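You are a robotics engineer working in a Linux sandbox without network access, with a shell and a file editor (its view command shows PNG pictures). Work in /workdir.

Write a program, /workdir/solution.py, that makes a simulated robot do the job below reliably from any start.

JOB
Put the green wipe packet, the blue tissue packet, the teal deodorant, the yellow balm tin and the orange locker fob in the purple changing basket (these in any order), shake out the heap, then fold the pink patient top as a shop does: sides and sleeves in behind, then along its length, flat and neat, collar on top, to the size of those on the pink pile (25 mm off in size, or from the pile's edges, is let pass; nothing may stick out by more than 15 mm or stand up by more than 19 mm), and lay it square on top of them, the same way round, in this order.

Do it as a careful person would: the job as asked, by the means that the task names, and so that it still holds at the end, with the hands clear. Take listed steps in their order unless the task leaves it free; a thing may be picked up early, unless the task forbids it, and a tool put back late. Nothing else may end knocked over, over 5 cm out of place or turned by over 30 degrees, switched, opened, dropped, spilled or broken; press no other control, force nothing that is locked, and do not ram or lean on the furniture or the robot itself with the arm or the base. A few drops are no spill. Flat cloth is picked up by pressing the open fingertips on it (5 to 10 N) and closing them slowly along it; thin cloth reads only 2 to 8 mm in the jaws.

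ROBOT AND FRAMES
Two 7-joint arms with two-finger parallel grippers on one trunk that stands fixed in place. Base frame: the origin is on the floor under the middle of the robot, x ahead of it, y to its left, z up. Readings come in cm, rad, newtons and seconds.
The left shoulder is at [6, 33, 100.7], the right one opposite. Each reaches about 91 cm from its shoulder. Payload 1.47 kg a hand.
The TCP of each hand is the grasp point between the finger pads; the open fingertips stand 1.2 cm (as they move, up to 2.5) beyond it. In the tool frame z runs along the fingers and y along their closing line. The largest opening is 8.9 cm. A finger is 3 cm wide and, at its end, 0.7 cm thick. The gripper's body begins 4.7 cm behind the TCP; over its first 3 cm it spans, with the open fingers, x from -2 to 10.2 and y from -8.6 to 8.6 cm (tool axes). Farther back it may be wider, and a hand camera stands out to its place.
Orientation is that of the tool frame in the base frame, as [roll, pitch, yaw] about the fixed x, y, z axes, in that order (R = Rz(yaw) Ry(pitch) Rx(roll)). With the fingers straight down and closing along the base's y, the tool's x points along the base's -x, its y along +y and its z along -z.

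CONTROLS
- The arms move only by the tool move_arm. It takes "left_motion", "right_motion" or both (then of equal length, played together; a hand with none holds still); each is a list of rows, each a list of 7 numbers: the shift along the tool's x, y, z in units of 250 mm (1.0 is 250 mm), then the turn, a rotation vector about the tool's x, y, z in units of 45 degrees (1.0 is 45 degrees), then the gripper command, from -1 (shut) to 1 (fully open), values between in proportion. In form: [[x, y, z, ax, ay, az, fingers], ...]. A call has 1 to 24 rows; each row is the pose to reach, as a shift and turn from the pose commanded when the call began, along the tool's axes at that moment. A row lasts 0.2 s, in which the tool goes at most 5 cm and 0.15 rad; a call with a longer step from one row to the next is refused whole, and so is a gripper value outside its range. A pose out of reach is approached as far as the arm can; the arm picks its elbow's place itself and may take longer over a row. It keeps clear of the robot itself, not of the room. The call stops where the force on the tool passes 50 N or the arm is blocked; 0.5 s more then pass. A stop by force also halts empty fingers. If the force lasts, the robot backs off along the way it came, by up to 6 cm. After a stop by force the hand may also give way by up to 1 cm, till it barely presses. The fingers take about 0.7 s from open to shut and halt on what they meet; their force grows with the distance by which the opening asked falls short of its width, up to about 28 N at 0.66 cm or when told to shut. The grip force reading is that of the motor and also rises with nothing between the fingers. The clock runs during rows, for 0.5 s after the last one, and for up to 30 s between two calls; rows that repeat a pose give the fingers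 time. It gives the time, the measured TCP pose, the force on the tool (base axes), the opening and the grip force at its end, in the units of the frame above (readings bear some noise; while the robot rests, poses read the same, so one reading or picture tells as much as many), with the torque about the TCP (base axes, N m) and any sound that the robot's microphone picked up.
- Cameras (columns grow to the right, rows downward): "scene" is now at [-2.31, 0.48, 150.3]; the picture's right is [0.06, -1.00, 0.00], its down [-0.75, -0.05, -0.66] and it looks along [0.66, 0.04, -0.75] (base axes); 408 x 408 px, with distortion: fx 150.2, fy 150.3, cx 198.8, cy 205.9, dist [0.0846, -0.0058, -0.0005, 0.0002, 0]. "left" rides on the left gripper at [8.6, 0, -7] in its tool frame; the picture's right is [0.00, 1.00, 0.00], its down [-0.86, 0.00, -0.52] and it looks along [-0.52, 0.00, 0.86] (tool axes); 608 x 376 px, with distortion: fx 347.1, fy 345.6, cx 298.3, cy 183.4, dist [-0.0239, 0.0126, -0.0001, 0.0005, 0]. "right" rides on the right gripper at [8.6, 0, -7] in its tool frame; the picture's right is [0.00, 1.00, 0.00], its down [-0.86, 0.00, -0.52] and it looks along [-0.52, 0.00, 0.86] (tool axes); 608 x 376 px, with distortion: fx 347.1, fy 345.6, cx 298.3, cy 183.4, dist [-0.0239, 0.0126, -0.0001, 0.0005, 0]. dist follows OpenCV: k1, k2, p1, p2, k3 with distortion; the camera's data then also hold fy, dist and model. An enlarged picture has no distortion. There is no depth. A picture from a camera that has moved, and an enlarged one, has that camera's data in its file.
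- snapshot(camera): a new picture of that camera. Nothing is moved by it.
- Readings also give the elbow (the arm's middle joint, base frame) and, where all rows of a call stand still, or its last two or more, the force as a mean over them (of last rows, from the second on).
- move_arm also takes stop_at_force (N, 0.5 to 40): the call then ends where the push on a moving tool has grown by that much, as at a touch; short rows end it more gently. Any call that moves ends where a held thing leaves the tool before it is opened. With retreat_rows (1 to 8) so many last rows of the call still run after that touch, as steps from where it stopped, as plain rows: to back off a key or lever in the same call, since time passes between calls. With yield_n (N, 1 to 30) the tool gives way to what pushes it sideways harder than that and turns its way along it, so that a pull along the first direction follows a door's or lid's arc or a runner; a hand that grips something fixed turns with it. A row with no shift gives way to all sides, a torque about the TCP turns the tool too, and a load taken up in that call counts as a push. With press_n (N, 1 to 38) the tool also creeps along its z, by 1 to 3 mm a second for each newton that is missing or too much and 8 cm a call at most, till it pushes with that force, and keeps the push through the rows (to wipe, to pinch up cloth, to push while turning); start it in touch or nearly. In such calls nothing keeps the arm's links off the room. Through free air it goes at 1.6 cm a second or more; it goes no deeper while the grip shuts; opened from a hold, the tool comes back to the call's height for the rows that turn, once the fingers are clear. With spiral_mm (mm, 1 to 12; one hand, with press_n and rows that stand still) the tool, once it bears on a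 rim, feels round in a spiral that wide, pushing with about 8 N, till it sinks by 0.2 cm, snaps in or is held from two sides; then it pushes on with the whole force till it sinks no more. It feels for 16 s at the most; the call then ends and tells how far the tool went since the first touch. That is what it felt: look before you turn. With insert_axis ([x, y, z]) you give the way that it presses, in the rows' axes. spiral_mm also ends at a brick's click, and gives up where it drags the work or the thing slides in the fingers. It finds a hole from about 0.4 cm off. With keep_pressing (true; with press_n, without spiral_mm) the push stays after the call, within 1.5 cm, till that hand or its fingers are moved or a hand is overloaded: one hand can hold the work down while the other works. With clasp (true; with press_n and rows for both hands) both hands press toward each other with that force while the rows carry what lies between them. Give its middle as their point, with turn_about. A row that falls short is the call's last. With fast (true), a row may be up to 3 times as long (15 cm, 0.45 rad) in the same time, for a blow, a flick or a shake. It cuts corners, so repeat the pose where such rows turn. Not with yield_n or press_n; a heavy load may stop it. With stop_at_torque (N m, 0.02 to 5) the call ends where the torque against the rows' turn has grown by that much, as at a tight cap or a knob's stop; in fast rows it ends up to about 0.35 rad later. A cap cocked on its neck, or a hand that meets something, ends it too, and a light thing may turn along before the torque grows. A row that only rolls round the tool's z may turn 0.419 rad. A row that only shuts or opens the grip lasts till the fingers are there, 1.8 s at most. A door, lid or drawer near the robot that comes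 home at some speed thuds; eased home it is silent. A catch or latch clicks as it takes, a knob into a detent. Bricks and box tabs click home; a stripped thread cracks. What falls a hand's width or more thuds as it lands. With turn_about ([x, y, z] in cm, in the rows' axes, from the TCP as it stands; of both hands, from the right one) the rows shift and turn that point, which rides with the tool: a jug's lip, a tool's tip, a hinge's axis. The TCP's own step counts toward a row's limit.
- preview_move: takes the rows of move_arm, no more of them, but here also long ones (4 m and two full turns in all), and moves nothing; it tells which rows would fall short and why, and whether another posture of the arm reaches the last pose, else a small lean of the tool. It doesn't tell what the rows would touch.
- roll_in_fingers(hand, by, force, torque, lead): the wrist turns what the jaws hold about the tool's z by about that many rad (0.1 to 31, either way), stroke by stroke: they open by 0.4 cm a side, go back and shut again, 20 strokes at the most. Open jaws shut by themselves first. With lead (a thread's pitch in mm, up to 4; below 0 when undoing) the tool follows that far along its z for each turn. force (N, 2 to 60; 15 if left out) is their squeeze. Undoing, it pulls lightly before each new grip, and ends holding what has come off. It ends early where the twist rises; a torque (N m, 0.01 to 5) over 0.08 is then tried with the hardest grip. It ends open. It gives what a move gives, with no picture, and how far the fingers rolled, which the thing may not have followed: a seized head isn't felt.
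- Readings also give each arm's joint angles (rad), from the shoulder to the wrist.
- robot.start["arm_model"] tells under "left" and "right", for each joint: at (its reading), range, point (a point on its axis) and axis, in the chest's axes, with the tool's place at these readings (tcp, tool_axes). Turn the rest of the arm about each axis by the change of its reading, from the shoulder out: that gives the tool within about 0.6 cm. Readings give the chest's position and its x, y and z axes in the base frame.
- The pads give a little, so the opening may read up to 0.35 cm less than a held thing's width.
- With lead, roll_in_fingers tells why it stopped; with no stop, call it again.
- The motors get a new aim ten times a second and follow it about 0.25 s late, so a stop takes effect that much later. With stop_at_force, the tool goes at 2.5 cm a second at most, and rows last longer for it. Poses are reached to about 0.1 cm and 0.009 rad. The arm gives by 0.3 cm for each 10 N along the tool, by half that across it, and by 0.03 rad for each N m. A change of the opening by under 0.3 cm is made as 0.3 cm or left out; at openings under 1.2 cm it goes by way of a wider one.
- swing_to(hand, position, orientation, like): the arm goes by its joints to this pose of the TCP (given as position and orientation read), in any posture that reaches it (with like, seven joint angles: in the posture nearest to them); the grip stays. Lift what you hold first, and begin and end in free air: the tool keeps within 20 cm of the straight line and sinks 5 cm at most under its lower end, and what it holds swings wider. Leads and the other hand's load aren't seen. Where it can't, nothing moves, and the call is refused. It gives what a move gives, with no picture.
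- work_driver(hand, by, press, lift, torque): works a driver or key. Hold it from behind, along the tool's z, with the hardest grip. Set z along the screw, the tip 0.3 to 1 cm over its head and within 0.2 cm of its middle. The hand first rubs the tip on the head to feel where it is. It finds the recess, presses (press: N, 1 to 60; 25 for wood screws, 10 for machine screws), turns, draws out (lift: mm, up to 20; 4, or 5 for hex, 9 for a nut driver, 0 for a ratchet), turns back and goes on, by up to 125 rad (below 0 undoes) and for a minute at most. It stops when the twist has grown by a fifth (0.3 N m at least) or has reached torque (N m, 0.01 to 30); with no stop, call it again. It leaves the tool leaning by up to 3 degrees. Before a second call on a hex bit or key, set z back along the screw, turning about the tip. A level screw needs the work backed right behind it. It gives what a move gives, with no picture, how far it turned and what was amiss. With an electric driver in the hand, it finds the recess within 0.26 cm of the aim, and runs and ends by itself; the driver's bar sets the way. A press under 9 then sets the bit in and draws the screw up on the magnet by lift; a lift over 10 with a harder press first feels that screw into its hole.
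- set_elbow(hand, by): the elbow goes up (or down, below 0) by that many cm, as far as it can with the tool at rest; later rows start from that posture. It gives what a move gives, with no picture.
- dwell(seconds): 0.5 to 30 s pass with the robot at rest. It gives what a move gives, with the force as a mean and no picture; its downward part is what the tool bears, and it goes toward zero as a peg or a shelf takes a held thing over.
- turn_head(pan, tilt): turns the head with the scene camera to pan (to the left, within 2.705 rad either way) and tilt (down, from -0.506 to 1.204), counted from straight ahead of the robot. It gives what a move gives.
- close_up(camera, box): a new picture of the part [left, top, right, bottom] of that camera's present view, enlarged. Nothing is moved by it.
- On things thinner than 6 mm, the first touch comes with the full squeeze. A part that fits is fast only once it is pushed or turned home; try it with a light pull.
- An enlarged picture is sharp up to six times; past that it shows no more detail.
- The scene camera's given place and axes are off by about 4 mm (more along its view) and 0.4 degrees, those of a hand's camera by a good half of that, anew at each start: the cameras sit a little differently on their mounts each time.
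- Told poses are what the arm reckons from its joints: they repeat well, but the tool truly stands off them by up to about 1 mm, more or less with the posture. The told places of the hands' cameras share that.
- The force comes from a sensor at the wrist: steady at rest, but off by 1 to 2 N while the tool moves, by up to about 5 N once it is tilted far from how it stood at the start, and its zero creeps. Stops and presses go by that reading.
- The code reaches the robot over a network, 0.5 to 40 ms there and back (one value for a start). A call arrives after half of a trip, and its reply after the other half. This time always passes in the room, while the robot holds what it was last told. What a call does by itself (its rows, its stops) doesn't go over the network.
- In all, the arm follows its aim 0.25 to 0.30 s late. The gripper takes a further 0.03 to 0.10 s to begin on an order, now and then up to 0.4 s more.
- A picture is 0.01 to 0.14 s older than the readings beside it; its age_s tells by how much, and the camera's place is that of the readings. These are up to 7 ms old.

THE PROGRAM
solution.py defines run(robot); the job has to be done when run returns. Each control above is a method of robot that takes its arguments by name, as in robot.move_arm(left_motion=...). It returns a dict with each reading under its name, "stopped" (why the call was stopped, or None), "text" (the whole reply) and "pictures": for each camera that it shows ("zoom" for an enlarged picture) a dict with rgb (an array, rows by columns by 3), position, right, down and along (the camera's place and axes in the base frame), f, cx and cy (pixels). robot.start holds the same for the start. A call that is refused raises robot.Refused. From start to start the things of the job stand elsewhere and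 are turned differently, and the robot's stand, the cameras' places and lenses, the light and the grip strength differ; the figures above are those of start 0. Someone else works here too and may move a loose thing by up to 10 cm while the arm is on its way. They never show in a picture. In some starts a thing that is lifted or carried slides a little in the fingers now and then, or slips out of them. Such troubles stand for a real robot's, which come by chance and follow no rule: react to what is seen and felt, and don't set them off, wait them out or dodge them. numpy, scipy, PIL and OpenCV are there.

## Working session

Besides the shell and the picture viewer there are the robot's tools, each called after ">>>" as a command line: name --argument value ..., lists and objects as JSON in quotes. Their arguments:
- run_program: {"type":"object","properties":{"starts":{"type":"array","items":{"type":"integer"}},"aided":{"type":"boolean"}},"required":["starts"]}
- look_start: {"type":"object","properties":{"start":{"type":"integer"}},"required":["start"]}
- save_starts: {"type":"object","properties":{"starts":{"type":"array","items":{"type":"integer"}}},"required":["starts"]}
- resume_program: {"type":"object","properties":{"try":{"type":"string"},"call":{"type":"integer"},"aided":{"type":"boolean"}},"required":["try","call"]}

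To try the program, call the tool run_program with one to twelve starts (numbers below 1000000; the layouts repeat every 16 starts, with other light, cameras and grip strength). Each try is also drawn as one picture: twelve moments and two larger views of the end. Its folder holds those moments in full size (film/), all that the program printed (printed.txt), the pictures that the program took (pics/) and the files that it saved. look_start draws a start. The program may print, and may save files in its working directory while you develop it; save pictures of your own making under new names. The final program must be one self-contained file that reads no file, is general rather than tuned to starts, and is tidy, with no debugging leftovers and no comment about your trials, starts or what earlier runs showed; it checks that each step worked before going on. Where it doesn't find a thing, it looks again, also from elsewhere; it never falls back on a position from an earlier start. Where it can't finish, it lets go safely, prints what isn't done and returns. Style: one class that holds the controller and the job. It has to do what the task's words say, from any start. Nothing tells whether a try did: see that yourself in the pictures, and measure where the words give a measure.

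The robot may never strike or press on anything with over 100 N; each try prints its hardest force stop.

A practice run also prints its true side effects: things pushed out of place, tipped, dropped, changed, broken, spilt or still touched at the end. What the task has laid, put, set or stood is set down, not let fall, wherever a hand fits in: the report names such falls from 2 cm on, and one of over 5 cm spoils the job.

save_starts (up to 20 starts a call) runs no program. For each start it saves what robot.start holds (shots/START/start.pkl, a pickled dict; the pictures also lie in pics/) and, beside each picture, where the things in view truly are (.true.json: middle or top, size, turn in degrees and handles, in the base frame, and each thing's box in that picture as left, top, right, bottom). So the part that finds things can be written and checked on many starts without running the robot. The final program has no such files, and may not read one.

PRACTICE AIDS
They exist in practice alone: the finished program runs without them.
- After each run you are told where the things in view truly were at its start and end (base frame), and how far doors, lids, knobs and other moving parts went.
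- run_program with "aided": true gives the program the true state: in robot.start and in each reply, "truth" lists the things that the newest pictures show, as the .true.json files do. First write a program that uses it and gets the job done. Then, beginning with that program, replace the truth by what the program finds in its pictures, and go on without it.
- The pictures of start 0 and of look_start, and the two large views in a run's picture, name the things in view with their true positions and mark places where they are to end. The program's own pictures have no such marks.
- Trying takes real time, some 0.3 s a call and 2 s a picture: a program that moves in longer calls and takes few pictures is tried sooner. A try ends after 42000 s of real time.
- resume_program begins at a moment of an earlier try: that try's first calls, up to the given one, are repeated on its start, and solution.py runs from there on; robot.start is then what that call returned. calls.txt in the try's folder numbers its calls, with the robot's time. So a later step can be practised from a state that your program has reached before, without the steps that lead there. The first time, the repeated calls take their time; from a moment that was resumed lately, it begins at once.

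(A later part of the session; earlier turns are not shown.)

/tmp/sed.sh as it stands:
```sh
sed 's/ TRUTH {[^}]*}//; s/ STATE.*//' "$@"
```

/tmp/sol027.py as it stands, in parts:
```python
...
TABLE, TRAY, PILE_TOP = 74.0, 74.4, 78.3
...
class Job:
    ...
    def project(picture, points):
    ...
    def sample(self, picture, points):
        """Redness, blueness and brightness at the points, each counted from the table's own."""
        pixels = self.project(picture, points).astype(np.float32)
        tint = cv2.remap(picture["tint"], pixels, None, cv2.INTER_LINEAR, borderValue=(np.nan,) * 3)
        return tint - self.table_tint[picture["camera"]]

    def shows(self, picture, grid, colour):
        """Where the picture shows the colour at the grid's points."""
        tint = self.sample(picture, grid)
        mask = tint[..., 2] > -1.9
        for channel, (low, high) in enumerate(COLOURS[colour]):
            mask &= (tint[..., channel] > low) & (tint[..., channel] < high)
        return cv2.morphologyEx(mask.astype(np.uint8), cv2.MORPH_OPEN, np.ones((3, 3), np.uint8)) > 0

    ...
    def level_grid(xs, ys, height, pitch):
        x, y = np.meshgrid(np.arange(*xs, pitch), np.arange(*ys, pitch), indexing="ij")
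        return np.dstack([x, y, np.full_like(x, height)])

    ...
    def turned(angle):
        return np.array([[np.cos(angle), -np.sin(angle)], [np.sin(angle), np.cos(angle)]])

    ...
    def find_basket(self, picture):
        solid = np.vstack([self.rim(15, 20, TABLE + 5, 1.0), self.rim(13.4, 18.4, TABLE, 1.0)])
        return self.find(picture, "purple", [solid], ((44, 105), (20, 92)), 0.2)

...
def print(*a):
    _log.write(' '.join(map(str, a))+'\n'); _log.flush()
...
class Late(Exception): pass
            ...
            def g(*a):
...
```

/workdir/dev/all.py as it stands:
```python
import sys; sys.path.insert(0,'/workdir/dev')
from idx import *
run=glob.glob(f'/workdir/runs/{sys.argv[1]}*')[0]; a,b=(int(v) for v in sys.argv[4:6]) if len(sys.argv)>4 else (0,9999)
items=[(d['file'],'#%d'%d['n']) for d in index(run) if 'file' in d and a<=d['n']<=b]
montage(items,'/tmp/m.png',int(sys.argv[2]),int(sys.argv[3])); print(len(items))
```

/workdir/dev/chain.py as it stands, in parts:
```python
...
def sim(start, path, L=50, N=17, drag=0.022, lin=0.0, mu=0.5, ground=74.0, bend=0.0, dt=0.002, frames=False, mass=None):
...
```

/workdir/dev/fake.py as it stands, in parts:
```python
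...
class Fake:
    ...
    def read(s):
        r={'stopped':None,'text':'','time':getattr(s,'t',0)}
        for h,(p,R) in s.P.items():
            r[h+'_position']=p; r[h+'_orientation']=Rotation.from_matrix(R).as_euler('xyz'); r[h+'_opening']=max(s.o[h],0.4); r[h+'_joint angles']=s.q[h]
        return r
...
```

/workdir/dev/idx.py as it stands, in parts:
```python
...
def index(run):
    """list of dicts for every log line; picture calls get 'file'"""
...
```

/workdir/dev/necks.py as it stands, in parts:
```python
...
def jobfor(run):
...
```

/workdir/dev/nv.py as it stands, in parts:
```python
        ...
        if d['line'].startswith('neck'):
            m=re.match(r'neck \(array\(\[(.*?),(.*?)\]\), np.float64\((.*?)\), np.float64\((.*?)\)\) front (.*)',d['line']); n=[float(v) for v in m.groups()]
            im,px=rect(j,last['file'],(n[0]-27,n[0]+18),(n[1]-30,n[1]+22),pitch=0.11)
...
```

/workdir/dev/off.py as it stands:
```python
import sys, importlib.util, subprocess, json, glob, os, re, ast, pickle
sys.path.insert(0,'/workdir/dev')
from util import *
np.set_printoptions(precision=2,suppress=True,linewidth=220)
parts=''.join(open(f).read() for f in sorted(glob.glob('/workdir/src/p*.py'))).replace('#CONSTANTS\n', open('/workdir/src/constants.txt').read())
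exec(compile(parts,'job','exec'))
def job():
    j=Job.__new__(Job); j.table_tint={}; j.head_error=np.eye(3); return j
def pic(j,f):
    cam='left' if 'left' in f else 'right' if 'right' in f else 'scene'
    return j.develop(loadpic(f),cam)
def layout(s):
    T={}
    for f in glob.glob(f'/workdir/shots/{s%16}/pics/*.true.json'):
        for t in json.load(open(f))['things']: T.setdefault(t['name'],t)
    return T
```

View /tmp/m.png

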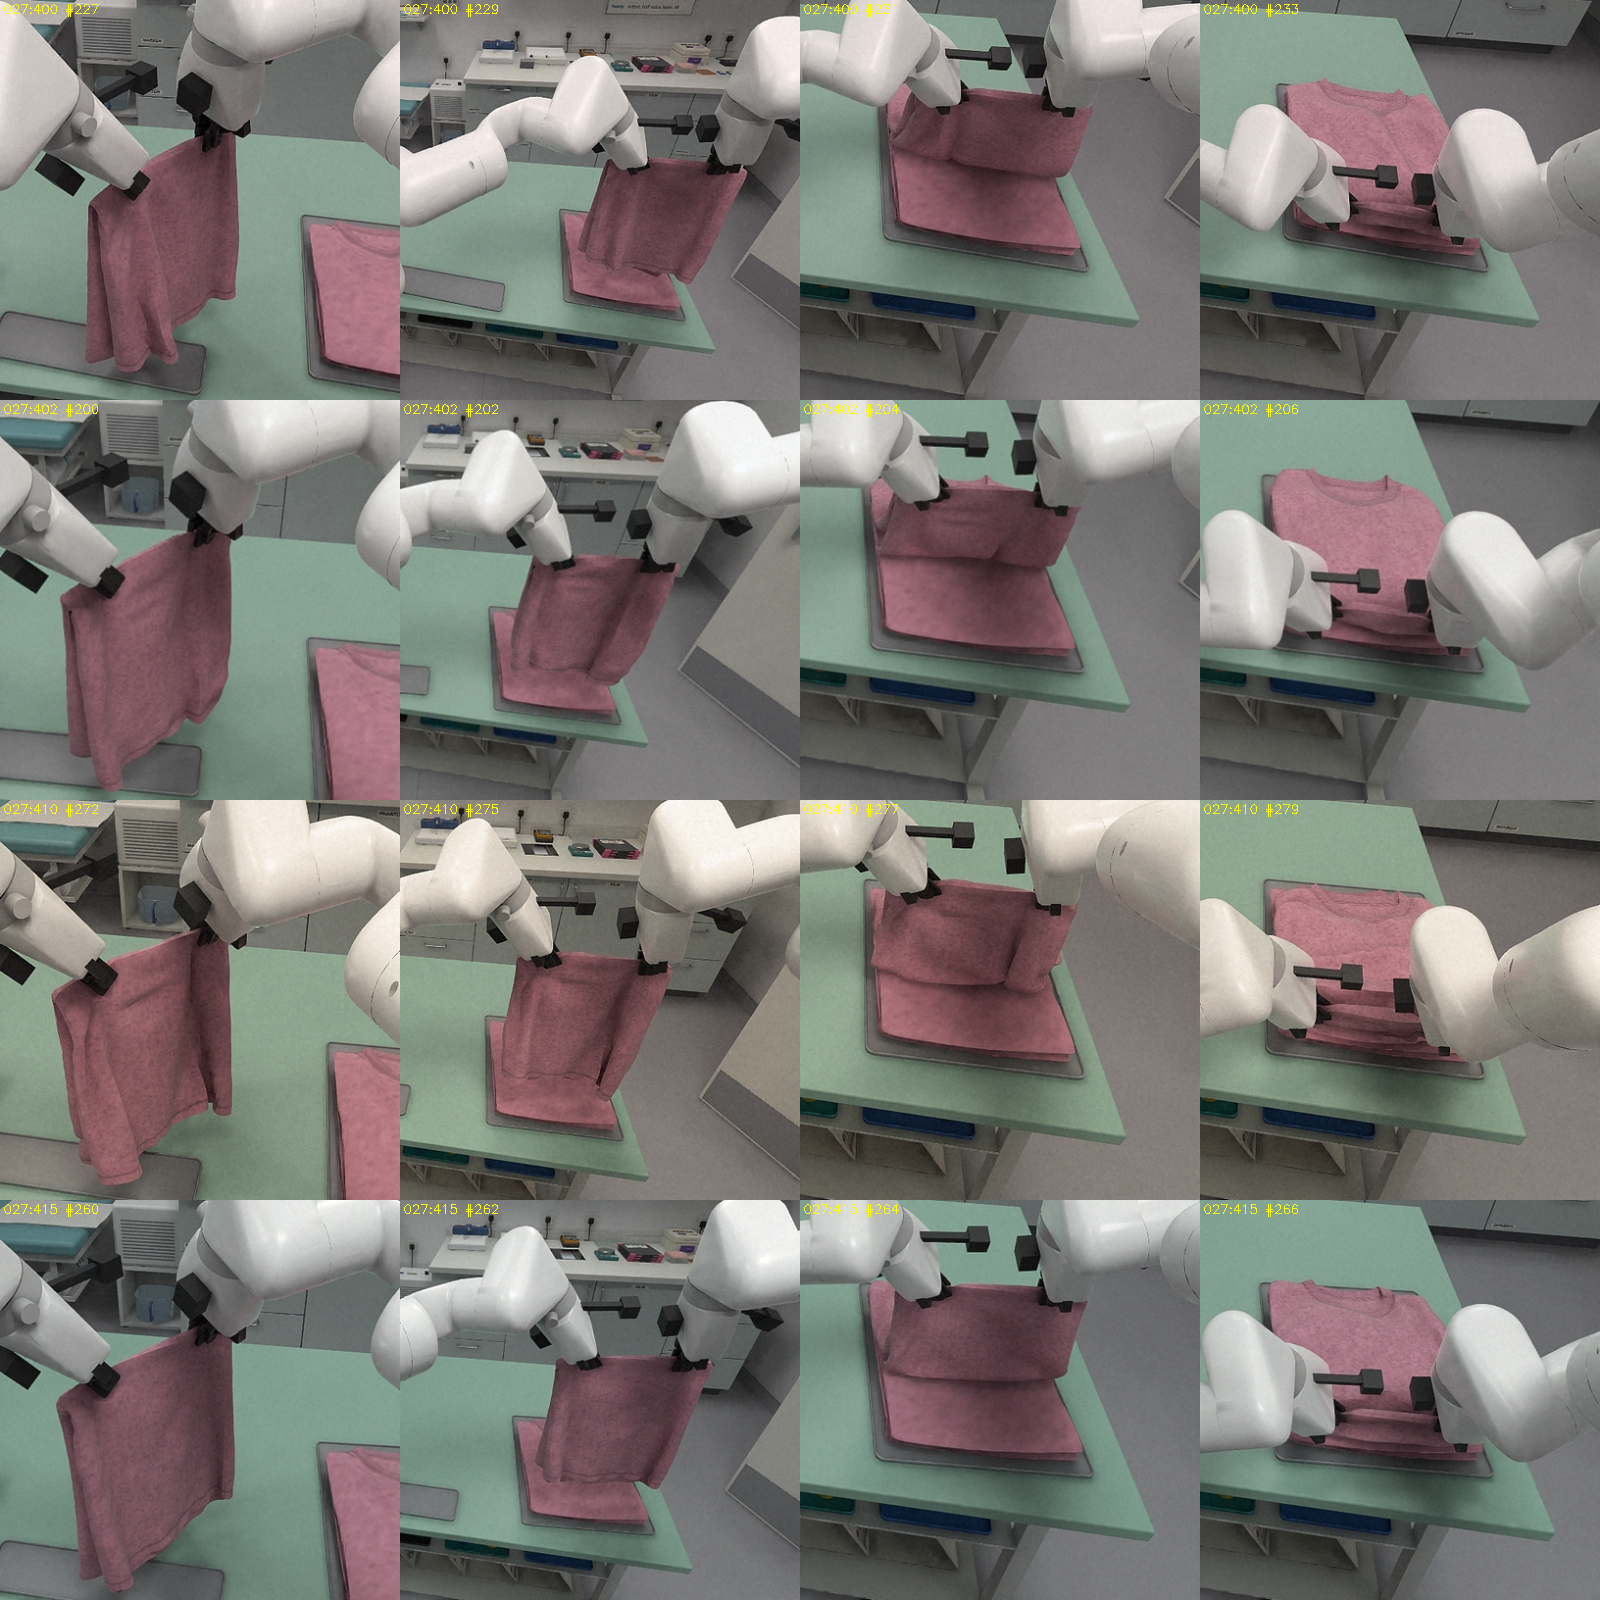

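```bash
cd /workdir/dev; cat optswing2.py; for v in src020 src025 src026 src027; do grep -h '^SWING' $v/*; done; python3 - <<'E'
import sys; sys.path.insert(0,'/workdir/dev')
from idx import *
for run in sorted(glob.glob('/workdir/runs/02[0-7]_start*')):
    if not os.path.exists(run+'/log.txt'): continue
    idx=index(run)
    for k in [i for i,d in enumerate(idx) if d['line'].startswith('== lay_on_pile')]:
        if 'STATE' not in idx[k]['line']: continue
        S=ast.literal_eval(idx[k]['line'].split('STATE ')[1]); c,an=np.array(S['pile'][0]),S['pile'][1]; R=np.array([[np.cos(an),-np.sin(an)],[np.sin(an),np.cos(an)]])
        loc=lambda q:np.r_[(np.array(q[:2])-c)@R,q[2]-78.3].round(1).tolist()
        out=[]
        for d in idx[k+1:]:
            if d['line'].startswith('=='): break
            if 'l' in d and 'r' in d and 'truth' in d: out.append((re.search(r'late (\S+)',d['line'])[1],loc(d['l'])[::2],loc(d['truth']['neck'])))
        print(run[-12:],c.round(1),round(np.degrees(an)),S['slant'] if 'slant' in S else '',out[:3])
E
```

```text
import sys; sys.path.insert(0,'/workdir/dev')
from chain import *
np.set_printoptions(precision=1,suppress=True,linewidth=200)
n=int(sys.argv[1]); umax=float(sys.argv[2]); step=float(sys.argv[3]); goal=float(sys.argv[4]); u0=float(sys.argv[5])
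start=np.array([u0,39.]); end=np.array([7,15.])
def fix(P):
    P=P.copy(); prev=np.tile(start,(len(P),1))
    for i in range(n):
        P[:,i,1]=np.clip(P[:,i,1],8,44); P[:,i,0]=np.clip(P[:,i,0],-16,umax)
        d=P[:,i]-prev; m=np.linalg.norm(d,axis=1,keepdims=True); P[:,i]=prev+d*np.minimum(1,step/(m+1e-9)); prev=P[:,i]
    return P
key=np.array([start,[-12,39],[-2,39],[10,38],[umax,32],[14,23],[7,15]],float) if u0<-8 else np.array([start,[-8,39],[-14,39],[-10,39],[2,39],[13,37],[umax,30],[13,22],[7,15]],float)
mu=np.stack([np.interp(np.linspace(0,len(key)-1,n+1)[1:],np.arange(len(key)),key[:,k]) for k in (0,1)],1)
sd=np.ones_like(mu)*3; rng=np.random.default_rng(0)
for it in range(14):
    B=80; P=fix(mu+sd*rng.standard_normal((B,n,2))); P[0]=fix(mu[None])[0]
    X,F=sim(np.tile(start,(2*B,1)),np.concatenate([P,P]),L=35.5,N=12,drag=[0.004]*B+[0.016]*B,bend=12,dt=0.0025,ground=0.0,mu=0.6,frames=True)
    tip=X[:,-1,0].reshape(2,B)
    d=np.diff(F,axis=2); ang=np.arctan2(d[...,0],-d[...,1]); curl=np.abs(ang[...,-1]-ang[...,-4]).max(0).reshape(2,B).mean(0)
    touch=(F[:,:,-1,1]<0.3); first=touch.argmax(0); land=F[first,np.arange(2*B),-1,0].reshape(2,B)
    sc=-np.maximum(goal-tip,0).mean(0)-np.maximum(goal-land,0).mean(0)*0.5-0.4*np.linalg.norm(P[:,-1]-end,axis=1)-0.05*np.abs(np.diff(np.concatenate([np.tile(start,(B,2,1)),P],1),2,axis=1)).sum((1,2))-2*curl
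    o=np.argsort(-sc)[:12]; mu=P[o].mean(0); sd=0.6*sd+0.4*(P[o].std(0)+0.2)
    if it in (0,13): print(it,sc[o[0]].round(1),tip[:,0],land[:,0],curl[0].round(2))
print(start,fix(mu[None])[0].round().astype(int).tolist())
print(F[::1,0,[0,6,12]].reshape(-1,6)[:2*n+5].T)
SWING = [(2, 38), (1, 38), (-11, 38), (-13, 37), (-2, 37), (10, 35), (16, 36), (15, 23), (14, 10)]
SWING = [(4, 39), (-2, 39), (-15, 39), (-14, 39), (-2, 39), (11, 37), (17, 37), (16, 26), (13, 17)]
SWING = [(4, 39), (-2, 39), (-15, 39), (-14, 39), (-2, 39), (11, 37), (17, 37), (16, 26), (13, 17)]
SWING = [(4, 39), (-2, 39), (-15, 39), (-14, 39), (-2, 39), (11, 37), (17, 37), (16, 26), (13, 17)]
020_start213 [ 75.2 -28.6] -4  [('-0.0', [-17.0, 39.5], [-14.2, -2.0, 3.3]), ('0.7', [-5.2, 11.4], [10.0, -2.2, 0.2]), ('-0.0', [-16.9, 3.4], [10.1, -2.0, 0.2])]
020_start214 [ 72.2 -30. ] 6  [('0.1', [-16.7, 39.4], [-9.2, -10.3, 5.3]), ('0.0', [-4.9, 12.0], [16.0, -9.5, 0.2]), ('0.1', [-16.7, 3.2], [15.2, -7.6, 1.1])]
020_start216 [ 72.2 -31.1] -1  [('0.1', [-16.9, 39.5], [-10.6, 13.6, 5.1]), ('1.0', [-5.1, 11.7], [17.4, 13.2, -2.5]), ('0.2', [-16.8, 3.5], [16.5, 13.3, 0.2])]
020_start218 [ 74.4 -21.9] 2  [('0.8', [-16.9, 39.6], [-12.3, 9.4, 5.8]), ('0.2', [-5.1, 12.2], [13.5, 9.9, 0.2]), ('-0.0', [-16.9, 3.5], [13.0, 10.1, 0.2])]
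020_start219 [ 75.1 -23.7] 11  []
026_start301 [ 74.3 -29.3] 6 {'left': 32.0, 'right': 12.000000000000002} [('0.1', [-14.6, 40.1], [-11.8, -1.4, 5.0]), ('1.0', [-5.7, 18.1], [19.3, -2.1, -1.0]), ('0.8', [-16.3, 3.9], [17.6, -0.8, 0.2])]
026_start304 [ 74.3 -31.5] -2 {'left': 32.0, 'right': 12.000000000000002} [('0.1', [-14.9, 40.2], [-10.7, -1.2, 5.2]), ('1.3', [-6.0, 18.4], [17.4, -1.7, 0.2]), ('0.4', [-16.4, 3.9], [17.2, -1.5, 0.2])]
026_start306 [ 70.3 -24.7] 1 {'left': 32.0, 'right': 12.000000000000002} [('0.9', [-14.4, 40.2], [-10.7, -2.3, 5.0]), ('1.1', [-5.5, 18.2], [16.5, -2.5, 0.2]), ('0.1', [-16.2, 3.8], [16.5, -2.4, 0.2])]
026_start307 [ 71.3 -23.3] -3 {'left': 32.0, 'right': 12.000000000000002} [('0.2', [-14.5, 40.5], [-10.2, -0.5, 6.1]), ('0.6', [-5.7, 18.5], [14.9, -0.9, 0.2]), ('0.1', [-16.3, 4.1], [14.9, -0.9, 0.2])]
026_start308 [ 72.2 -25.3] 6 {'left': 32.0, 'right': 16.0} [('0.1', [-14.6, 40.4], [-9.3, 0.1, 5.5]), ('1.0', [-5.6, 18.4], [19.2, -0.6, -0.6]), ('0.1', [-16.2, 3.9], [17.4, 0.0, 0.2])]
026_start309 [ 75.2 -28.5] -4 {'left': 32.0, 'right': 12.000000000000002} [('0.2', [-14.9, 40.2], [-12.0, -1.2, 5.6]), ('1.3', [-5.9, 18.3], [16.6, -1.5, 0.2]), ('0.9', [-16.4, 4.3], [16.4, -1.4, 0.2])]
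027_start400 [ 74.3 -31.6] -1 {'left': 36.0, 'right': 12.000000000000002} [('0.9', [-14.8, 40.1], [-11.5, -1.9, 4.6]), ('1.3', [-6.0, 18.2], [16.7, -2.0, 0.2]), ('0.1', [-16.4, 4.0], [16.6, -2.0, 0.2])]
027_start402 [ 69.9 -24.8] 2 {'left': 36.0, 'right': 12.000000000000002} [('-0.0', [-14.8, 40.3], [-11.0, -0.9, 5.3]), ('0.5', [-5.9, 18.1], [17.1, -1.3, 0.2]), ('0.1', [-16.1, 4.1], [16.8, -1.2, 0.2])]
027_start410 [ 74.  -21.4] 1 {'left': 36.0, 'right': 14.999999999999998} [('0.1', [-14.5, 40.3], [-10.0, -1.9, 5.1]), ('1.2', [-5.6, 18.3], [13.6, -1.7, 0.2]), ('0.1', [-16.2, 4.1], [13.6, -1.8, 0.2])]
027_start415 [ 73.2 -23.5] 4 {'left': 36.0, 'right': 12.000000000000002} [('0.8', [-14.6, 40.3], [-10.2, 0.7, 4.9]), ('1.3', [-5.7, 18.4], [14.8, 1.0, 0.2]), ('0.0', [-16.3, 4.0], [14.8, 1.0, 0.2])]
```

```bash
cd /workdir/dev; cat > sw3.py <<'E'
from chain import *
import chain
np.set_printoptions(precision=1,suppress=True,linewidth=200)
S=np.array([(4, 39), (-2, 39), (-15, 39), (-14, 39), (-2, 39), (11, 37), (17, 37), (16, 26), (13, 17)],float)
def slow(P,vmax):
    "resample so that no row is faster than vmax cm per row"
    d=np.linalg.norm(np.diff(P,axis=0),axis=1); t=np.r_[0,np.cumsum(np.maximum(1,d/vmax))]; u=np.arange(0,len(P)+3)
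    return np.stack([np.interp(u,t,P[:,k]) for k in (0,1)],1)
def test(S,dr=(0.004,0.008,0.016,0.024,0.035)):
    out=[]
    for vmax,bend in ((15,12),(12,12),(10.5,12),(15,40),(12,40)):
        P=slow(S,vmax); X=sim([P[0]]*len(dr),[P[1:]]*len(dr),L=35.5,N=12,drag=dr,bend=bend,dt=0.002,ground=0.0,mu=0.6); out.append(X[:,-1,0]-18)
    return np.array(out)
if __name__=='__main__':
    print(test(S))
    X,F=sim([S[0]],[S[1:]],L=35.5,N=12,drag=0.016,bend=12,dt=0.002,ground=0.0,mu=0.6,frames=True); print(F[:22,0,[0,6,12]].reshape(-1,6).T)
E
python3 sw3.py
```

```text
[[13.3 14.  15.8 10.7  3. ]
 [12.3 13.5 15.4  8.8  1.9]
 [11.6 12.9 13.   8.6  0.9]
 [12.9 13.9 15.8 10.6  1.4]
 [12.  13.3 15.8  7.2 -0.4]]
[[  4.    3.3   1.2  -2.4  -7.8 -12.4 -13.9 -12.6  -8.3  -2.7   3.5   9.2  13.2  15.6  16.2  15.8  14.6  13.6  13.1  13.   13.   13. ]
 [ 39.   39.   39.   39.   39.   39.   39.   39.   39.   38.8  38.1  37.4  37.1  35.8  31.8  27.   22.3  18.8  17.5  17.1  17.   17. ]
 [  4.    4.    3.3   0.9  -3.1  -9.2 -14.9 -17.4 -16.8 -12.5  -5.6   3.7  13.4  20.8  25.5  25.7  22.3  17.5  16.2  16.   16.   16.1]
 [ 21.2  21.2  21.3  21.5  21.8  21.6  21.2  21.8  23.4  24.   22.9  20.4  19.3  18.7  16.6  12.2   6.3   1.6   0.9   0.    0.    0.4]
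 [  4.    4.    4.    4.    2.5  -2.7 -10.4 -21.4 -28.2 -26.  -18.5  -5.1  11.8  26.2  35.7  38.5  37.3  34.9  33.8  33.8  33.8  33.8]
 [  3.5   3.5   3.6   4.    5.    5.1   4.2   4.6   9.9  12.5  10.7   5.1   1.6   1.8   2.2   0.    0.    0.    0.    0.    0.    0. ]]
```

```bash
cd /workdir/dev; cat > optswing3.py <<'E'
import sys
from sw3 import *
seed=int(sys.argv[1]); pump=int(sys.argv[2]); umax=17
K=np.array([(4, 41), (-2, 41), (-15, 41), (-14, 41), (-2, 41), (11, 39), (17, 39), (16, 28), (13, 17)],float)
if pump: K=np.vstack([[(-6,41),(5,41),(8,41)],K[1:]])
start=K[0]; end=np.array([12,17.]); n=len(K)-1
def fix(P):
    P=P.copy(); prev=np.tile(start,(len(P),1))
    for i in range(n):
        P[:,i,0]=np.clip(P[:,i,0],-15,umax); P[:,i,1]=np.clip(P[:,i,1],12,np.interp(P[:,i,0],(10,17),(45,40)))
        d=P[:,i]-prev; m=np.linalg.norm(d,axis=1,keepdims=True); P[:,i]=prev+d*np.minimum(1,13.3/(m+1e-9)); prev=P[:,i]
    return P
def run(P,cases):
    Q=np.concatenate([np.stack([slow(np.vstack([start,p]),v)[1:] for p in P]) for v,_ in cases]); dr=np.repeat([d for _,d in cases],len(P))
    X,F=sim(np.tile(start,(len(Q),1)),Q,L=35.5,N=12,drag=dr,bend=16,dt=0.0025,ground=0.0,mu=1.0,frames=True)
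    d=np.diff(F,axis=2); ang=np.arctan2(d[...,0],-d[...,1]); curl=np.abs(ang[...,-1]-ang[...,-4]).max(0)
    touch=(F[:,:,-1,1]<0.3); first=touch.argmax(0); land=F[first,np.arange(len(Q)),-1,0]
    return [v.reshape(len(cases),-1) for v in (X[:,-1,0]-18,land-18,curl,np.abs(ang[...,-1]).max(0))]
cases=[(15,0.008),(15,0.022),(11.5,0.015)]
mu=K[1:]; sd=np.ones_like(mu)*2.5; rng=np.random.default_rng(seed)
for it in range(22):
    B=90; P=fix(mu+sd*rng.standard_normal((B,n,2))); P[0]=fix(mu[None])[0]
    tip,land,curl,top=run(P,cases)
    sc=-np.maximum(23-tip,0).mean(0)-np.maximum(25-land,0).mean(0)*0.5-0.4*np.linalg.norm(P[:,-1]-end,axis=1)-0.03*np.abs(np.diff(np.concatenate([np.tile(start,(B,2,1)),P],1),2,axis=1)).sum((1,2))-2*curl.mean(0)
    o=np.argsort(-sc)[:12]; mu=P[o].mean(0); sd=0.65*sd+0.35*(P[o].std(0)+0.25)
    if it in (0,10,21): print(it,sc[o[0]].round(1),tip[:,0],land[:,0],curl[:,0],top[:,0])
R=np.vstack([start,fix(mu[None])[0]]).round(); print([tuple(r) for r in R.astype(int).tolist()]); print(test(R))
E
(OMP_NUM_THREADS=1 python3 optswing3.py 0 0 > /tmp/o0.txt &  OMP_NUM_THREADS=1 python3 optswing3.py 1 1 > /tmp/o1.txt; wait); cat /tmp/o0.txt /tmp/o1.txt
```

```text
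0 -14.0 [16.8 15.8 15. ] [21.4 17.3 17.4] [0.5 0.5 0.9] [1.6 1.8 1.6]
10 -11.1 [21.5 18.4 19.1] [22.4 18.7 20.4] [0.5 0.5 0.6] [1.6 1.6 1.6]
21 -10.2 [22.3 19.5 20. ] [23.1 18.8 21.6] [0.5 0.9 0.6] [1.6 1.6 1.6]
[(4, 41), (6, 41), (-6, 40), (-13, 37), (-2, 36), (11, 33), (17, 40), (16, 29), (17, 16)]
[[20.4 21.  21.3 18.9 10.3]
 [18.5 19.1 19.6 17.8  7.5]
 [16.3 16.9 17.1 14.7  5.6]
 [19.5 20.2 21.2 20.   9.5]
 [17.5 18.6 19.5 17.6  6.7]]
0 -12.4 [16.4 16.6 15.2] [17.8 18.6 18.3] [0.5 0.4 0.9] [1.6 1.6 1.6]
10 -10.0 [22.8 20.  20.3] [23.5 19.4 22.5] [0.4 0.8 0.6] [1.6 1.6 1.6]
21 -9.6 [22.3 20.2 20.3] [23.8 20.1 23. ] [0.4 0.8 0.4] [1.6 1.6 1.6]
[(-6, 41), (0, 40), (9, 40), (5, 40), (-7, 38), (-12, 38), (-2, 38), (10, 33), (17, 40), (16, 28), (17, 16)]
[[21.  19.9 20.8 19.5  9. ]
 [18.8 18.8 19.7 18.8  7.1]
 [14.2 15.1 16.3 15.6  5.8]
 [20.  19.2 20.5 20.2  8.1]
 [18.4 18.1 19.6 18.3  6.4]]
```

```bash
cd /workdir/dev; cat > sw4.py <<'E'
from sw3 import *
def ev(S,L=35.2):
    S=np.array(S,float); out=[]
    for v in (15,11.5):
        dr=(0.006,0.012,0.02,0.028); P=slow(S,v)
        X,F=sim([P[0]]*4,[P[1:]]*4,L=L,N=12,drag=dr,bend=16,dt=0.002,ground=0.0,mu=1.0,frames=True)
        tip=F[:,:,-1]; land=[];clear=[]
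        for b in range(4):
            k=tip[:,b,0].argmax(); k0=tip[:k+1,b,0].argmin(); m=(tip[k0:k+1,b,0]<28)&(tip[k0:k+1,b,0]>0); clear.append(tip[k0:k+1,b,1][m].min())
        print('  v',v,'tip',X[:,-1,0]-18,'max',tip[...,0].max(0)-18,'clear',np.array(clear))
for S in ([(4, 39), (-2, 39), (-15, 39), (-14, 39), (-2, 39), (11, 37), (17, 37), (16, 26), (13, 17)],
          [(4, 41), (6, 41), (-6, 40), (-13, 37), (-2, 36), (11, 33), (17, 40), (16, 29), (17, 16)],
          [(4,41),(5,41),(-6,41),(-14,39),(-2,38),(11,36),(17,40),(16,29),(16,17)],
          [(4,41),(-2,41),(-15,41),(-14,40),(-2,39),(11,36),(17,40),(16,29),(16,17)],
          [(2,41),(-9,41),(-14,39),(-2,38),(11,35),(17,40),(17,28),(16,17)],
          [(8,41),(-4,41),(-14,39),(-2,38),(11,35),(17,40),(17,28),(16,17)],
          [(4,41),(-7,41),(-13,38),(-1,37),(12,35),(17,40),(17,28),(16,16)]):
    print(S); ev(S)
E
python3 sw4.py
```

```text
[(4, 39), (-2, 39), (-15, 39), (-14, 39), (-2, 39), (11, 37), (17, 37), (16, 26), (13, 17)]
  v 15 tip [16.4 16.9 15.2  7.4] max [26.5 22.6 17.4  8. ] clear [2.  1.8 1.5 0. ]
  v 11.5 tip [14.7 15.3 14.5  3.9] max [22.5 18.6 14.5  5.1] clear [2.2 2.1 1.5 0. ]
[(4, 41), (6, 41), (-6, 40), (-13, 37), (-2, 36), (11, 33), (17, 40), (16, 29), (17, 16)]
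  v 15 tip [22.  22.5 20.7 16.5] max [28.5 24.9 21.5 16.5] clear [2.6 2.7 2.6 2.4]
  v 11.5 tip [19.4 19.5 17.3 12.4] max [26.4 22.6 18.8 12.6] clear [2.1 2.  1.7 0.9]
[(4, 41), (5, 41), (-6, 41), (-14, 39), (-2, 38), (11, 36), (17, 40), (16, 29), (16, 17)]
  v 15 tip [19.4 20.2 18.3 14.8] max [27.1 23.5 19.9 14.8] clear [4.  3.6 3.  1.4]
  v 11.5 tip [17.9 18.4 15.4 11.3] max [25.8 22.1 17.3 12.2] clear [3.7 3.  2.6 1.3]
[(4, 41), (-2, 41), (-15, 41), (-14, 40), (-2, 39), (11, 36), (17, 40), (16, 29), (16, 17)]
  v 15 tip [19.4 19.4 18.5 16.1] max [27.9 24.  19.7 16.7] clear [3.1 2.8 2.9 3.1]
  v 11.5 tip [15.6 15.9 14.1 12.2] max [23.  19.  15.4 12.2] clear [2.7 2.5 2.7 1.9]
[(2, 41), (-9, 41), (-14, 39), (-2, 38), (11, 35), (17, 40), (17, 28), (16, 17)]
  v 15 tip [19.4 20.1 17.8 14. ] max [28.1 24.2 19.7 14.5] clear [2.7 2.9 3.  2.7]
  v 11.5 tip [17.8 18.4 16.9 11.7] max [25.3 21.4 17.9 12.1] clear [2.3 2.5 2.4 1.1]
[(8, 41), (-4, 41), (-14, 39), (-2, 38), (11, 35), (17, 40), (17, 28), (16, 17)]
  v 15 tip [19.1 19.8 19.5 13.4] max [28.3 24.4 20.6 13.9] clear [4.  3.6 2.8 2.6]
  v 11.5 tip [17.6 18.3 17.4 10.7] max [26.7 22.6 17.6 10.7] clear [3.2 2.5 2.  0.9]
[(4, 41), (-7, 41), (-13, 38), (-1, 37), (12, 35), (17, 40), (17, 28), (16, 16)]
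  v 15 tip [20.6 20.8 18.3 15.7] max [28.2 24.3 20.  15.7] clear [2.7 2.9 3.1 2.7]
  v 11.5 tip [18.5 19.  16.9 12.9] max [25.7 21.8 18.  13.2] clear [2.3 2.5 2.5 1.3]
```

```bash
cd /workdir/dev; sh /tmp/sed.sh ../runs/027_start412/log.txt | grep -E '^(locate|head|Stopped)' | sed 's/np.float64//g'; sh /tmp/sed.sh ../runs/026_start307/log.txt | grep -E '^(laid)' | cut -c1-30;  cat ../runs/02[67]_start*/log.txt | grep -E '^strip' | cut -c1-260 | sed 's/^strip [^[]*\[[^]]*\] \[[^]]*\]//'; for r in ../runs/02[67]_start*; do grep '^locate' $r/log.txt | sed 's/np.float64//g' | head -2 | awk '{printf "%s ", $(NF-1)}' | cut -c1-60; done; python3 all.py 027_start412 4 280
```

```text
locate [ 74.2 -28.3] (array([ 74. , -29.3]), (-0.18729818392573883), (0.40752636363350087), 0)
locate [65.  51.5] (array([65.9, 52.2]), (-0.43633239281172087), (0.6286157598866206), 0)
locate [65.9 52.2] (array([65.8, 52.3]), (-0.43633153873731767), (0.6028873808670436), 0)
locate (64, 45) (array([65.8, 52. ]), (-0.43633223399308907), (0.7601586329872086), 0)
locate [65.8 52. ] (array([65.9, 52.3]), (-0.43633238047598377), (0.6200384307749873), 0)
locate (64, 65) (array([65.6, 52.6]), (-0.43633234007122135), (0.8887320480365932), 0)
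locate [65.6 52.6] (array([65.9, 52.4]), (-0.4363305387948295), (0.6206654678776378), 0)
Stopped: the pile or the basket is not to be seen.
laid out 101.99999999999983 23
 [26.6 26.4 26.3 26.2 26.6 26.6 26.6 26.2] -0.005328869047618362 True
 [26.6 26.4 26.2 26.4 26.8 26.8 27.  26.8] -0.004464285714285019 True
 [27.6 27.4 27.2 27.4 27.6 27.8 27.6 27.4] -0.06547619047619128 True
 [26.8 26.6 26.6 26.8 27.  27.2 27.2 26.8] -0.009394345238094192 True
 [27.  26.8 26.6 26.6 26.8 27.  26.8 26.2] -0.037797619047618844 True
 [27.4 27.6 27.2 27.2 27.4 27.6 27.6 26.4] -0.01785714285714197 True
 [26.8 26.6 26.4 26.4 26.7 27.2 27.2 27. ] 0.0011681547619050961 True
 [26.6 26.3 26.4 26.6 27.  27.2 26.8 26.2] -0.0008110119047610182 True
 [27.4 27.  26.8 27.  26.8 26.8 27.  26.2] 0.11869345238095423 True
 [27.  27.  27.  27.  27.  27.  26.8 26.2] -0.033630952380952636 True
(0.417701249545641), (0.26612477582005184), 
(0.330297450794937), (0.48024816729585473), 
(0.2981355066199776), (0.37510202881356874), 
(0.3886814075242904), (0.396662451588593), 
(0.3612665113258956), (0.38639231711736105), 
(0.43899052899405955), (0.2287377123448659), 
(0.4946460871240849), (0.2437765654046803), 
(0.4433078823052646), (0.25885302522886877), 
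(0.48042302881533744), (0.4637958783807584), 
(0.43351013971061575), (0.19091682609088098), 
(0.36246104406389723), (0.232644382623508), 
(0.47914808508069284), (0.11083828688512717), 
(0.4660396477021414), (0.3057030597835593), 
(0.5822709819206016), (0.25791183329232337), 
(0.44104973566161626), (0.47500403947525804), 
(0.41559671077101595), (0.03573866751353722), 
(0.2969719826957317), (0.45520271658619826), 
(0.41097848778012736), (0.4094184423133135), 
(0.4422483149083398), (0.36138603396318936), 
(0.47968265131786186), (0.127403038804942), 
(0.5393268246136788), (0.13559297456304267), 
(0.40752636363350087), (0.6286157598866206), 
(0.4895703381991033), (0.2956466789312293), 
(0.3208614181466444), (0.3230341529268277), 
10
```

View /tmp/m.png

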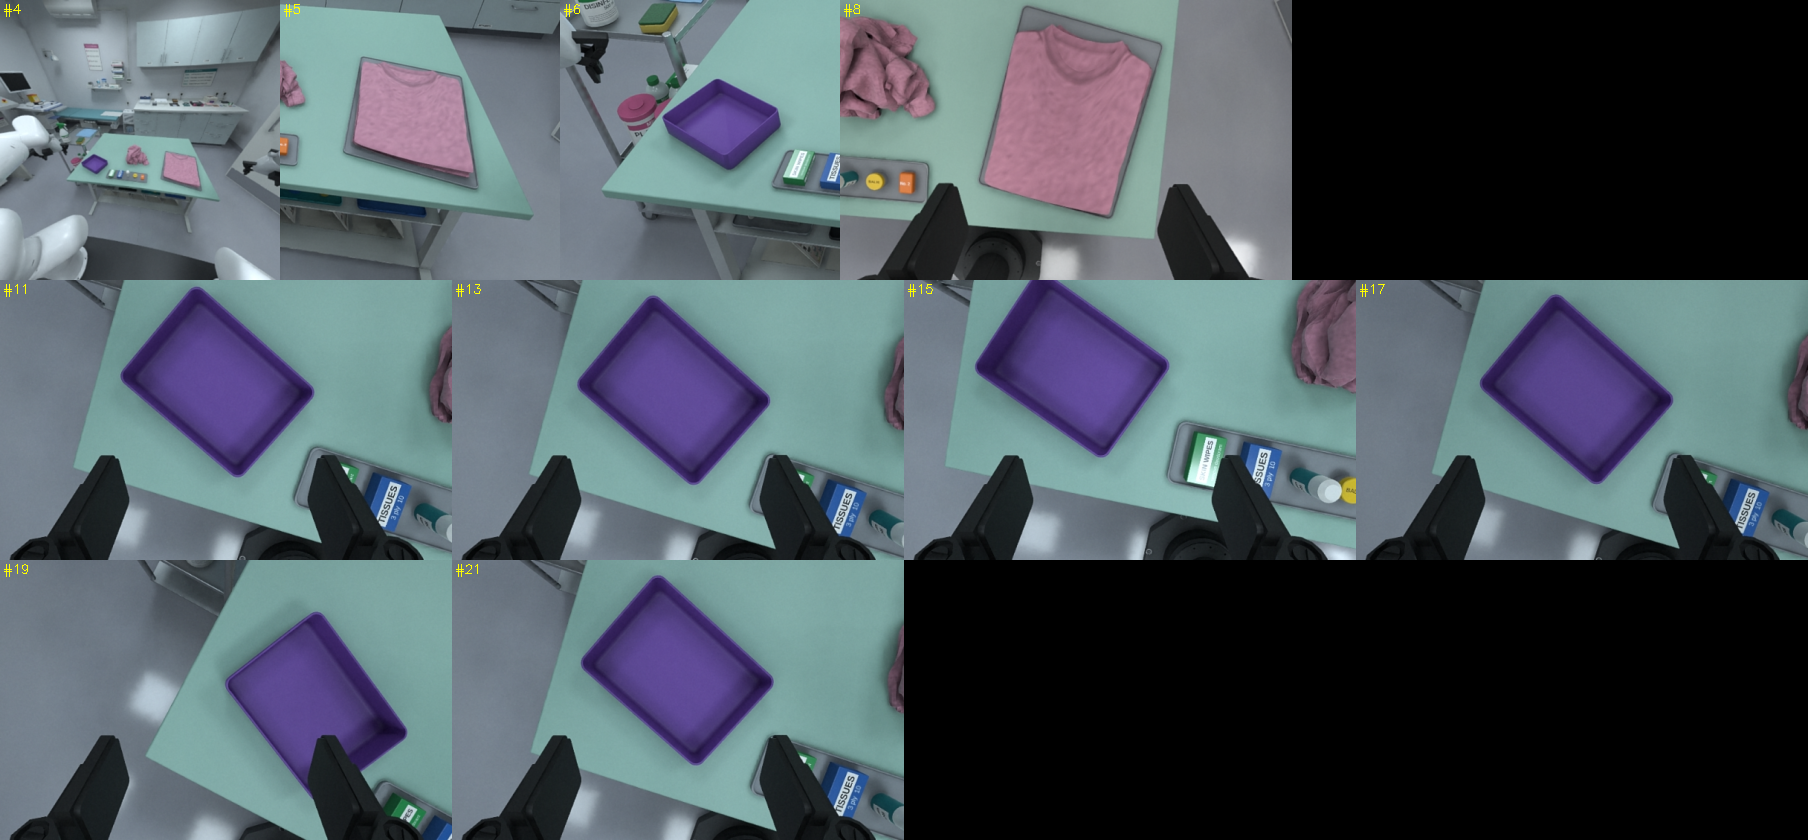

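```bash
cd /workdir/dev; cat > bk.py <<'E'
exec(open('/workdir/dev/necks.py').read().split("if __name__")[0])
ims=[]
for run in ['027_start412','027_start402','027_start406','026_start301','027_start408','027_start410']:
    idx=index('/workdir/runs/'+run); j=job(); d=[d for d in idx if 'file' in d and '_left' in d['file']][0]; p=pic(j,d['file'])
    f=j.find_basket(p); g=j.level_grid((44,105),(20,92),TABLE,0.2); m=j.shows(p,g,'purple')
    g5=j.level_grid((f[0][0]-15,f[0][0]+15),(f[0][1]-15,f[0][1]+15),TABLE+5,0.1); m5=j.shows(p,g5,'purple'); loc=(g5[m5][:,:2]-f[0])@j.turned(f[1])
    print(run,f,np.ptp(loc,axis=0),j.table_tint,j.sample(p,g5)[m5].mean(0))
    im=cv2.remap(cv2.imread(d['file']),j.project(p,g5).astype(np.float32),None,cv2.INTER_LINEAR); im[m5]=im[m5]//2+(0,100,0); ims.append(im)
cv2.imwrite('/tmp/m.png',np.hstack(ims))
E
python3 bk.py
```

```text
027_start412 (array([65.87, 52.17]), np.float64(-0.43633239281172087), np.float64(0.6286157598866206), 0) [14.77 19.47] {'left': array([-0.28, -0.02,  5.12], dtype=float32)} [ 0.54  0.76 -1.04]
027_start402 (array([62.11, 57.82]), np.float64(-0.08726596042393431), np.float64(0.47500403947525804), 0) [14.89 19.68] {'left': array([-0.16, -0.11,  5.25], dtype=float32)} [ 0.54  0.75 -1.06]
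027_start406 (array([60.24, 53.62]), np.float64(0.007757517851111784), np.float64(0.03573866751353722), 0) [15.13 20.26] {'left': array([-0.17, -0.1 ,  5.24], dtype=float32)} [ 0.54  0.75 -1.04]
026_start301 (array([62.19, 52.91]), np.float64(-0.174533291061848), np.float64(0.48024816729585473), 0) [14.75 19.56] {'left': array([-0.14, -0.13,  5.08], dtype=float32)} [ 0.55  0.76 -1.06]
027_start408 (array([58.68, 48.43]), np.float64(-8.145077836640979e-07), np.float64(0.4094184423133135), 0) [14.8 19.7] {'left': array([-0.21, -0.06,  5.1 ], dtype=float32)} [ 0.55  0.75 -1.02]
027_start410 (array([68.11, 61.74]), np.float64(-0.15626838969812695), np.float64(0.127403038804942), 0) [15.   20.03] {'left': array([-0.25, -0.07,  5.16], dtype=float32)} [ 0.54  0.75 -1.06]Traceback (most recent call last):
  File "/workdir/dev/bk.py", line 9, in <module>
    cv2.imwrite('/tmp/m.png',np.hstack(ims))
                             ~~~~~~~~~^^^^^
    return _nx.concatenate(arrs, 1, dtype=dtype, casting=casting)
           ~~~~~~~~~~~~~~~^^^^^^^^^^^^^^^^^^^^^^^^^^^^^^^^^^^^^^^
ValueError: all the input array dimensions except for the concatenation axis must match exactly, but along dimension 0, the array at index 0 has size 300 and the array at index 4 has size 301
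```

View /tmp/m.png

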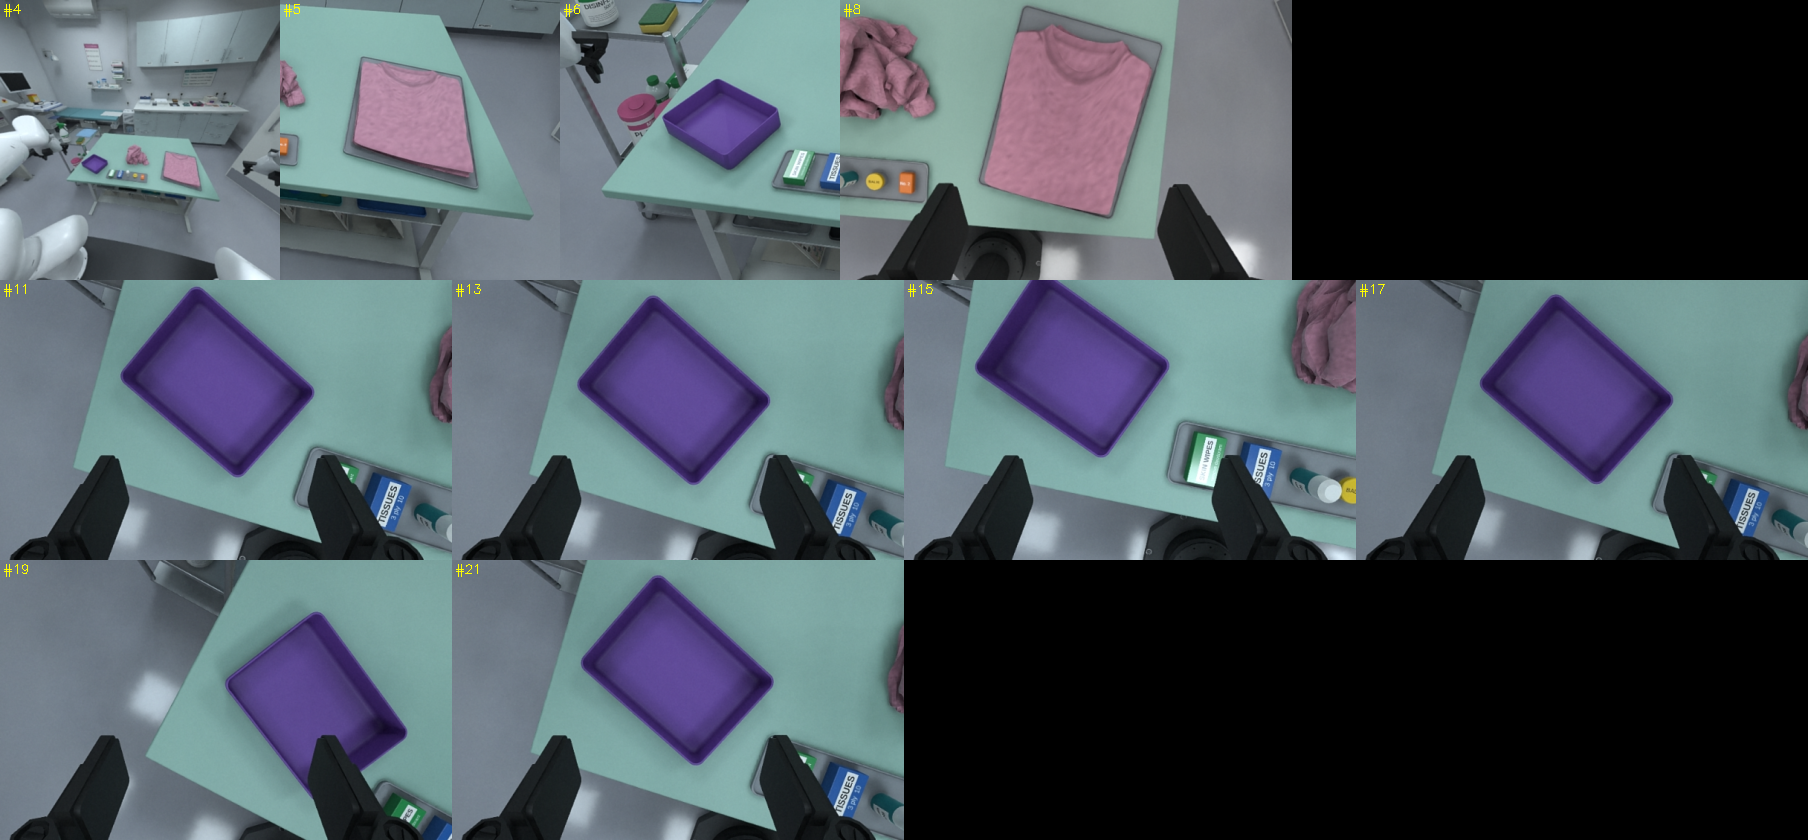

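```bash
cd /workdir/dev; cat > cl.py <<'E'
exec(open('/workdir/dev/necks.py').read().split("if __name__")[0])
def landed():
    for run in sorted(glob.glob('/workdir/runs/02[67]_start*')):
        if '== lay_on_pile' not in open(run+'/log.txt').read(): continue
        j,idx=jobfor(run); k=[i for i,d in enumerate(idx) if d['line'].startswith('== lay_on_pile')][-1]
        z=[d for d in idx[k:] if 'file' in d]; d=z[2]; c,a=j.pile[:2]
        yield run,j,d,(np.array(d['truth']['neck'][:2])-c)@j.turned(a),idx[k:]
if __name__=='__main__':
    ims=[]
    for run,j,d,t,_ in landed():
        c,a=j.pile[:2]; p=pic(j,d['file']); g=j.level_grid((-4,24),(-18,18),PILE_TOP+0.7,0.1); g=np.dstack([g[...,:2]@j.turned(a).T+c,g[...,2]])
        im=np.ascontiguousarray(cv2.remap(cv2.imread(d['file']),j.project(p,g).astype(np.float32),None,cv2.INTER_LINEAR)[::-1,::-1]); im=cv2.convertScaleAbs(im,alpha=2.2,beta=-150)
        cv2.circle(im,(int((18-t[1])*10),int((24-t[0])*10)),3,(255,0,0),-1); cv2.putText(im,run[-12:]+str(t.round(1)),(3,13),0,0.45,(0,255,255),1); ims.append(im[:280,:360])
    while len(ims)%5: ims.append(ims[0]*0)
    cv2.imwrite('/tmp/m.png',np.vstack([np.hstack(ims[i:i+5]) for i in range(0,len(ims),5)]))
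E
python3 cl.py
```

```text
(no output)
```

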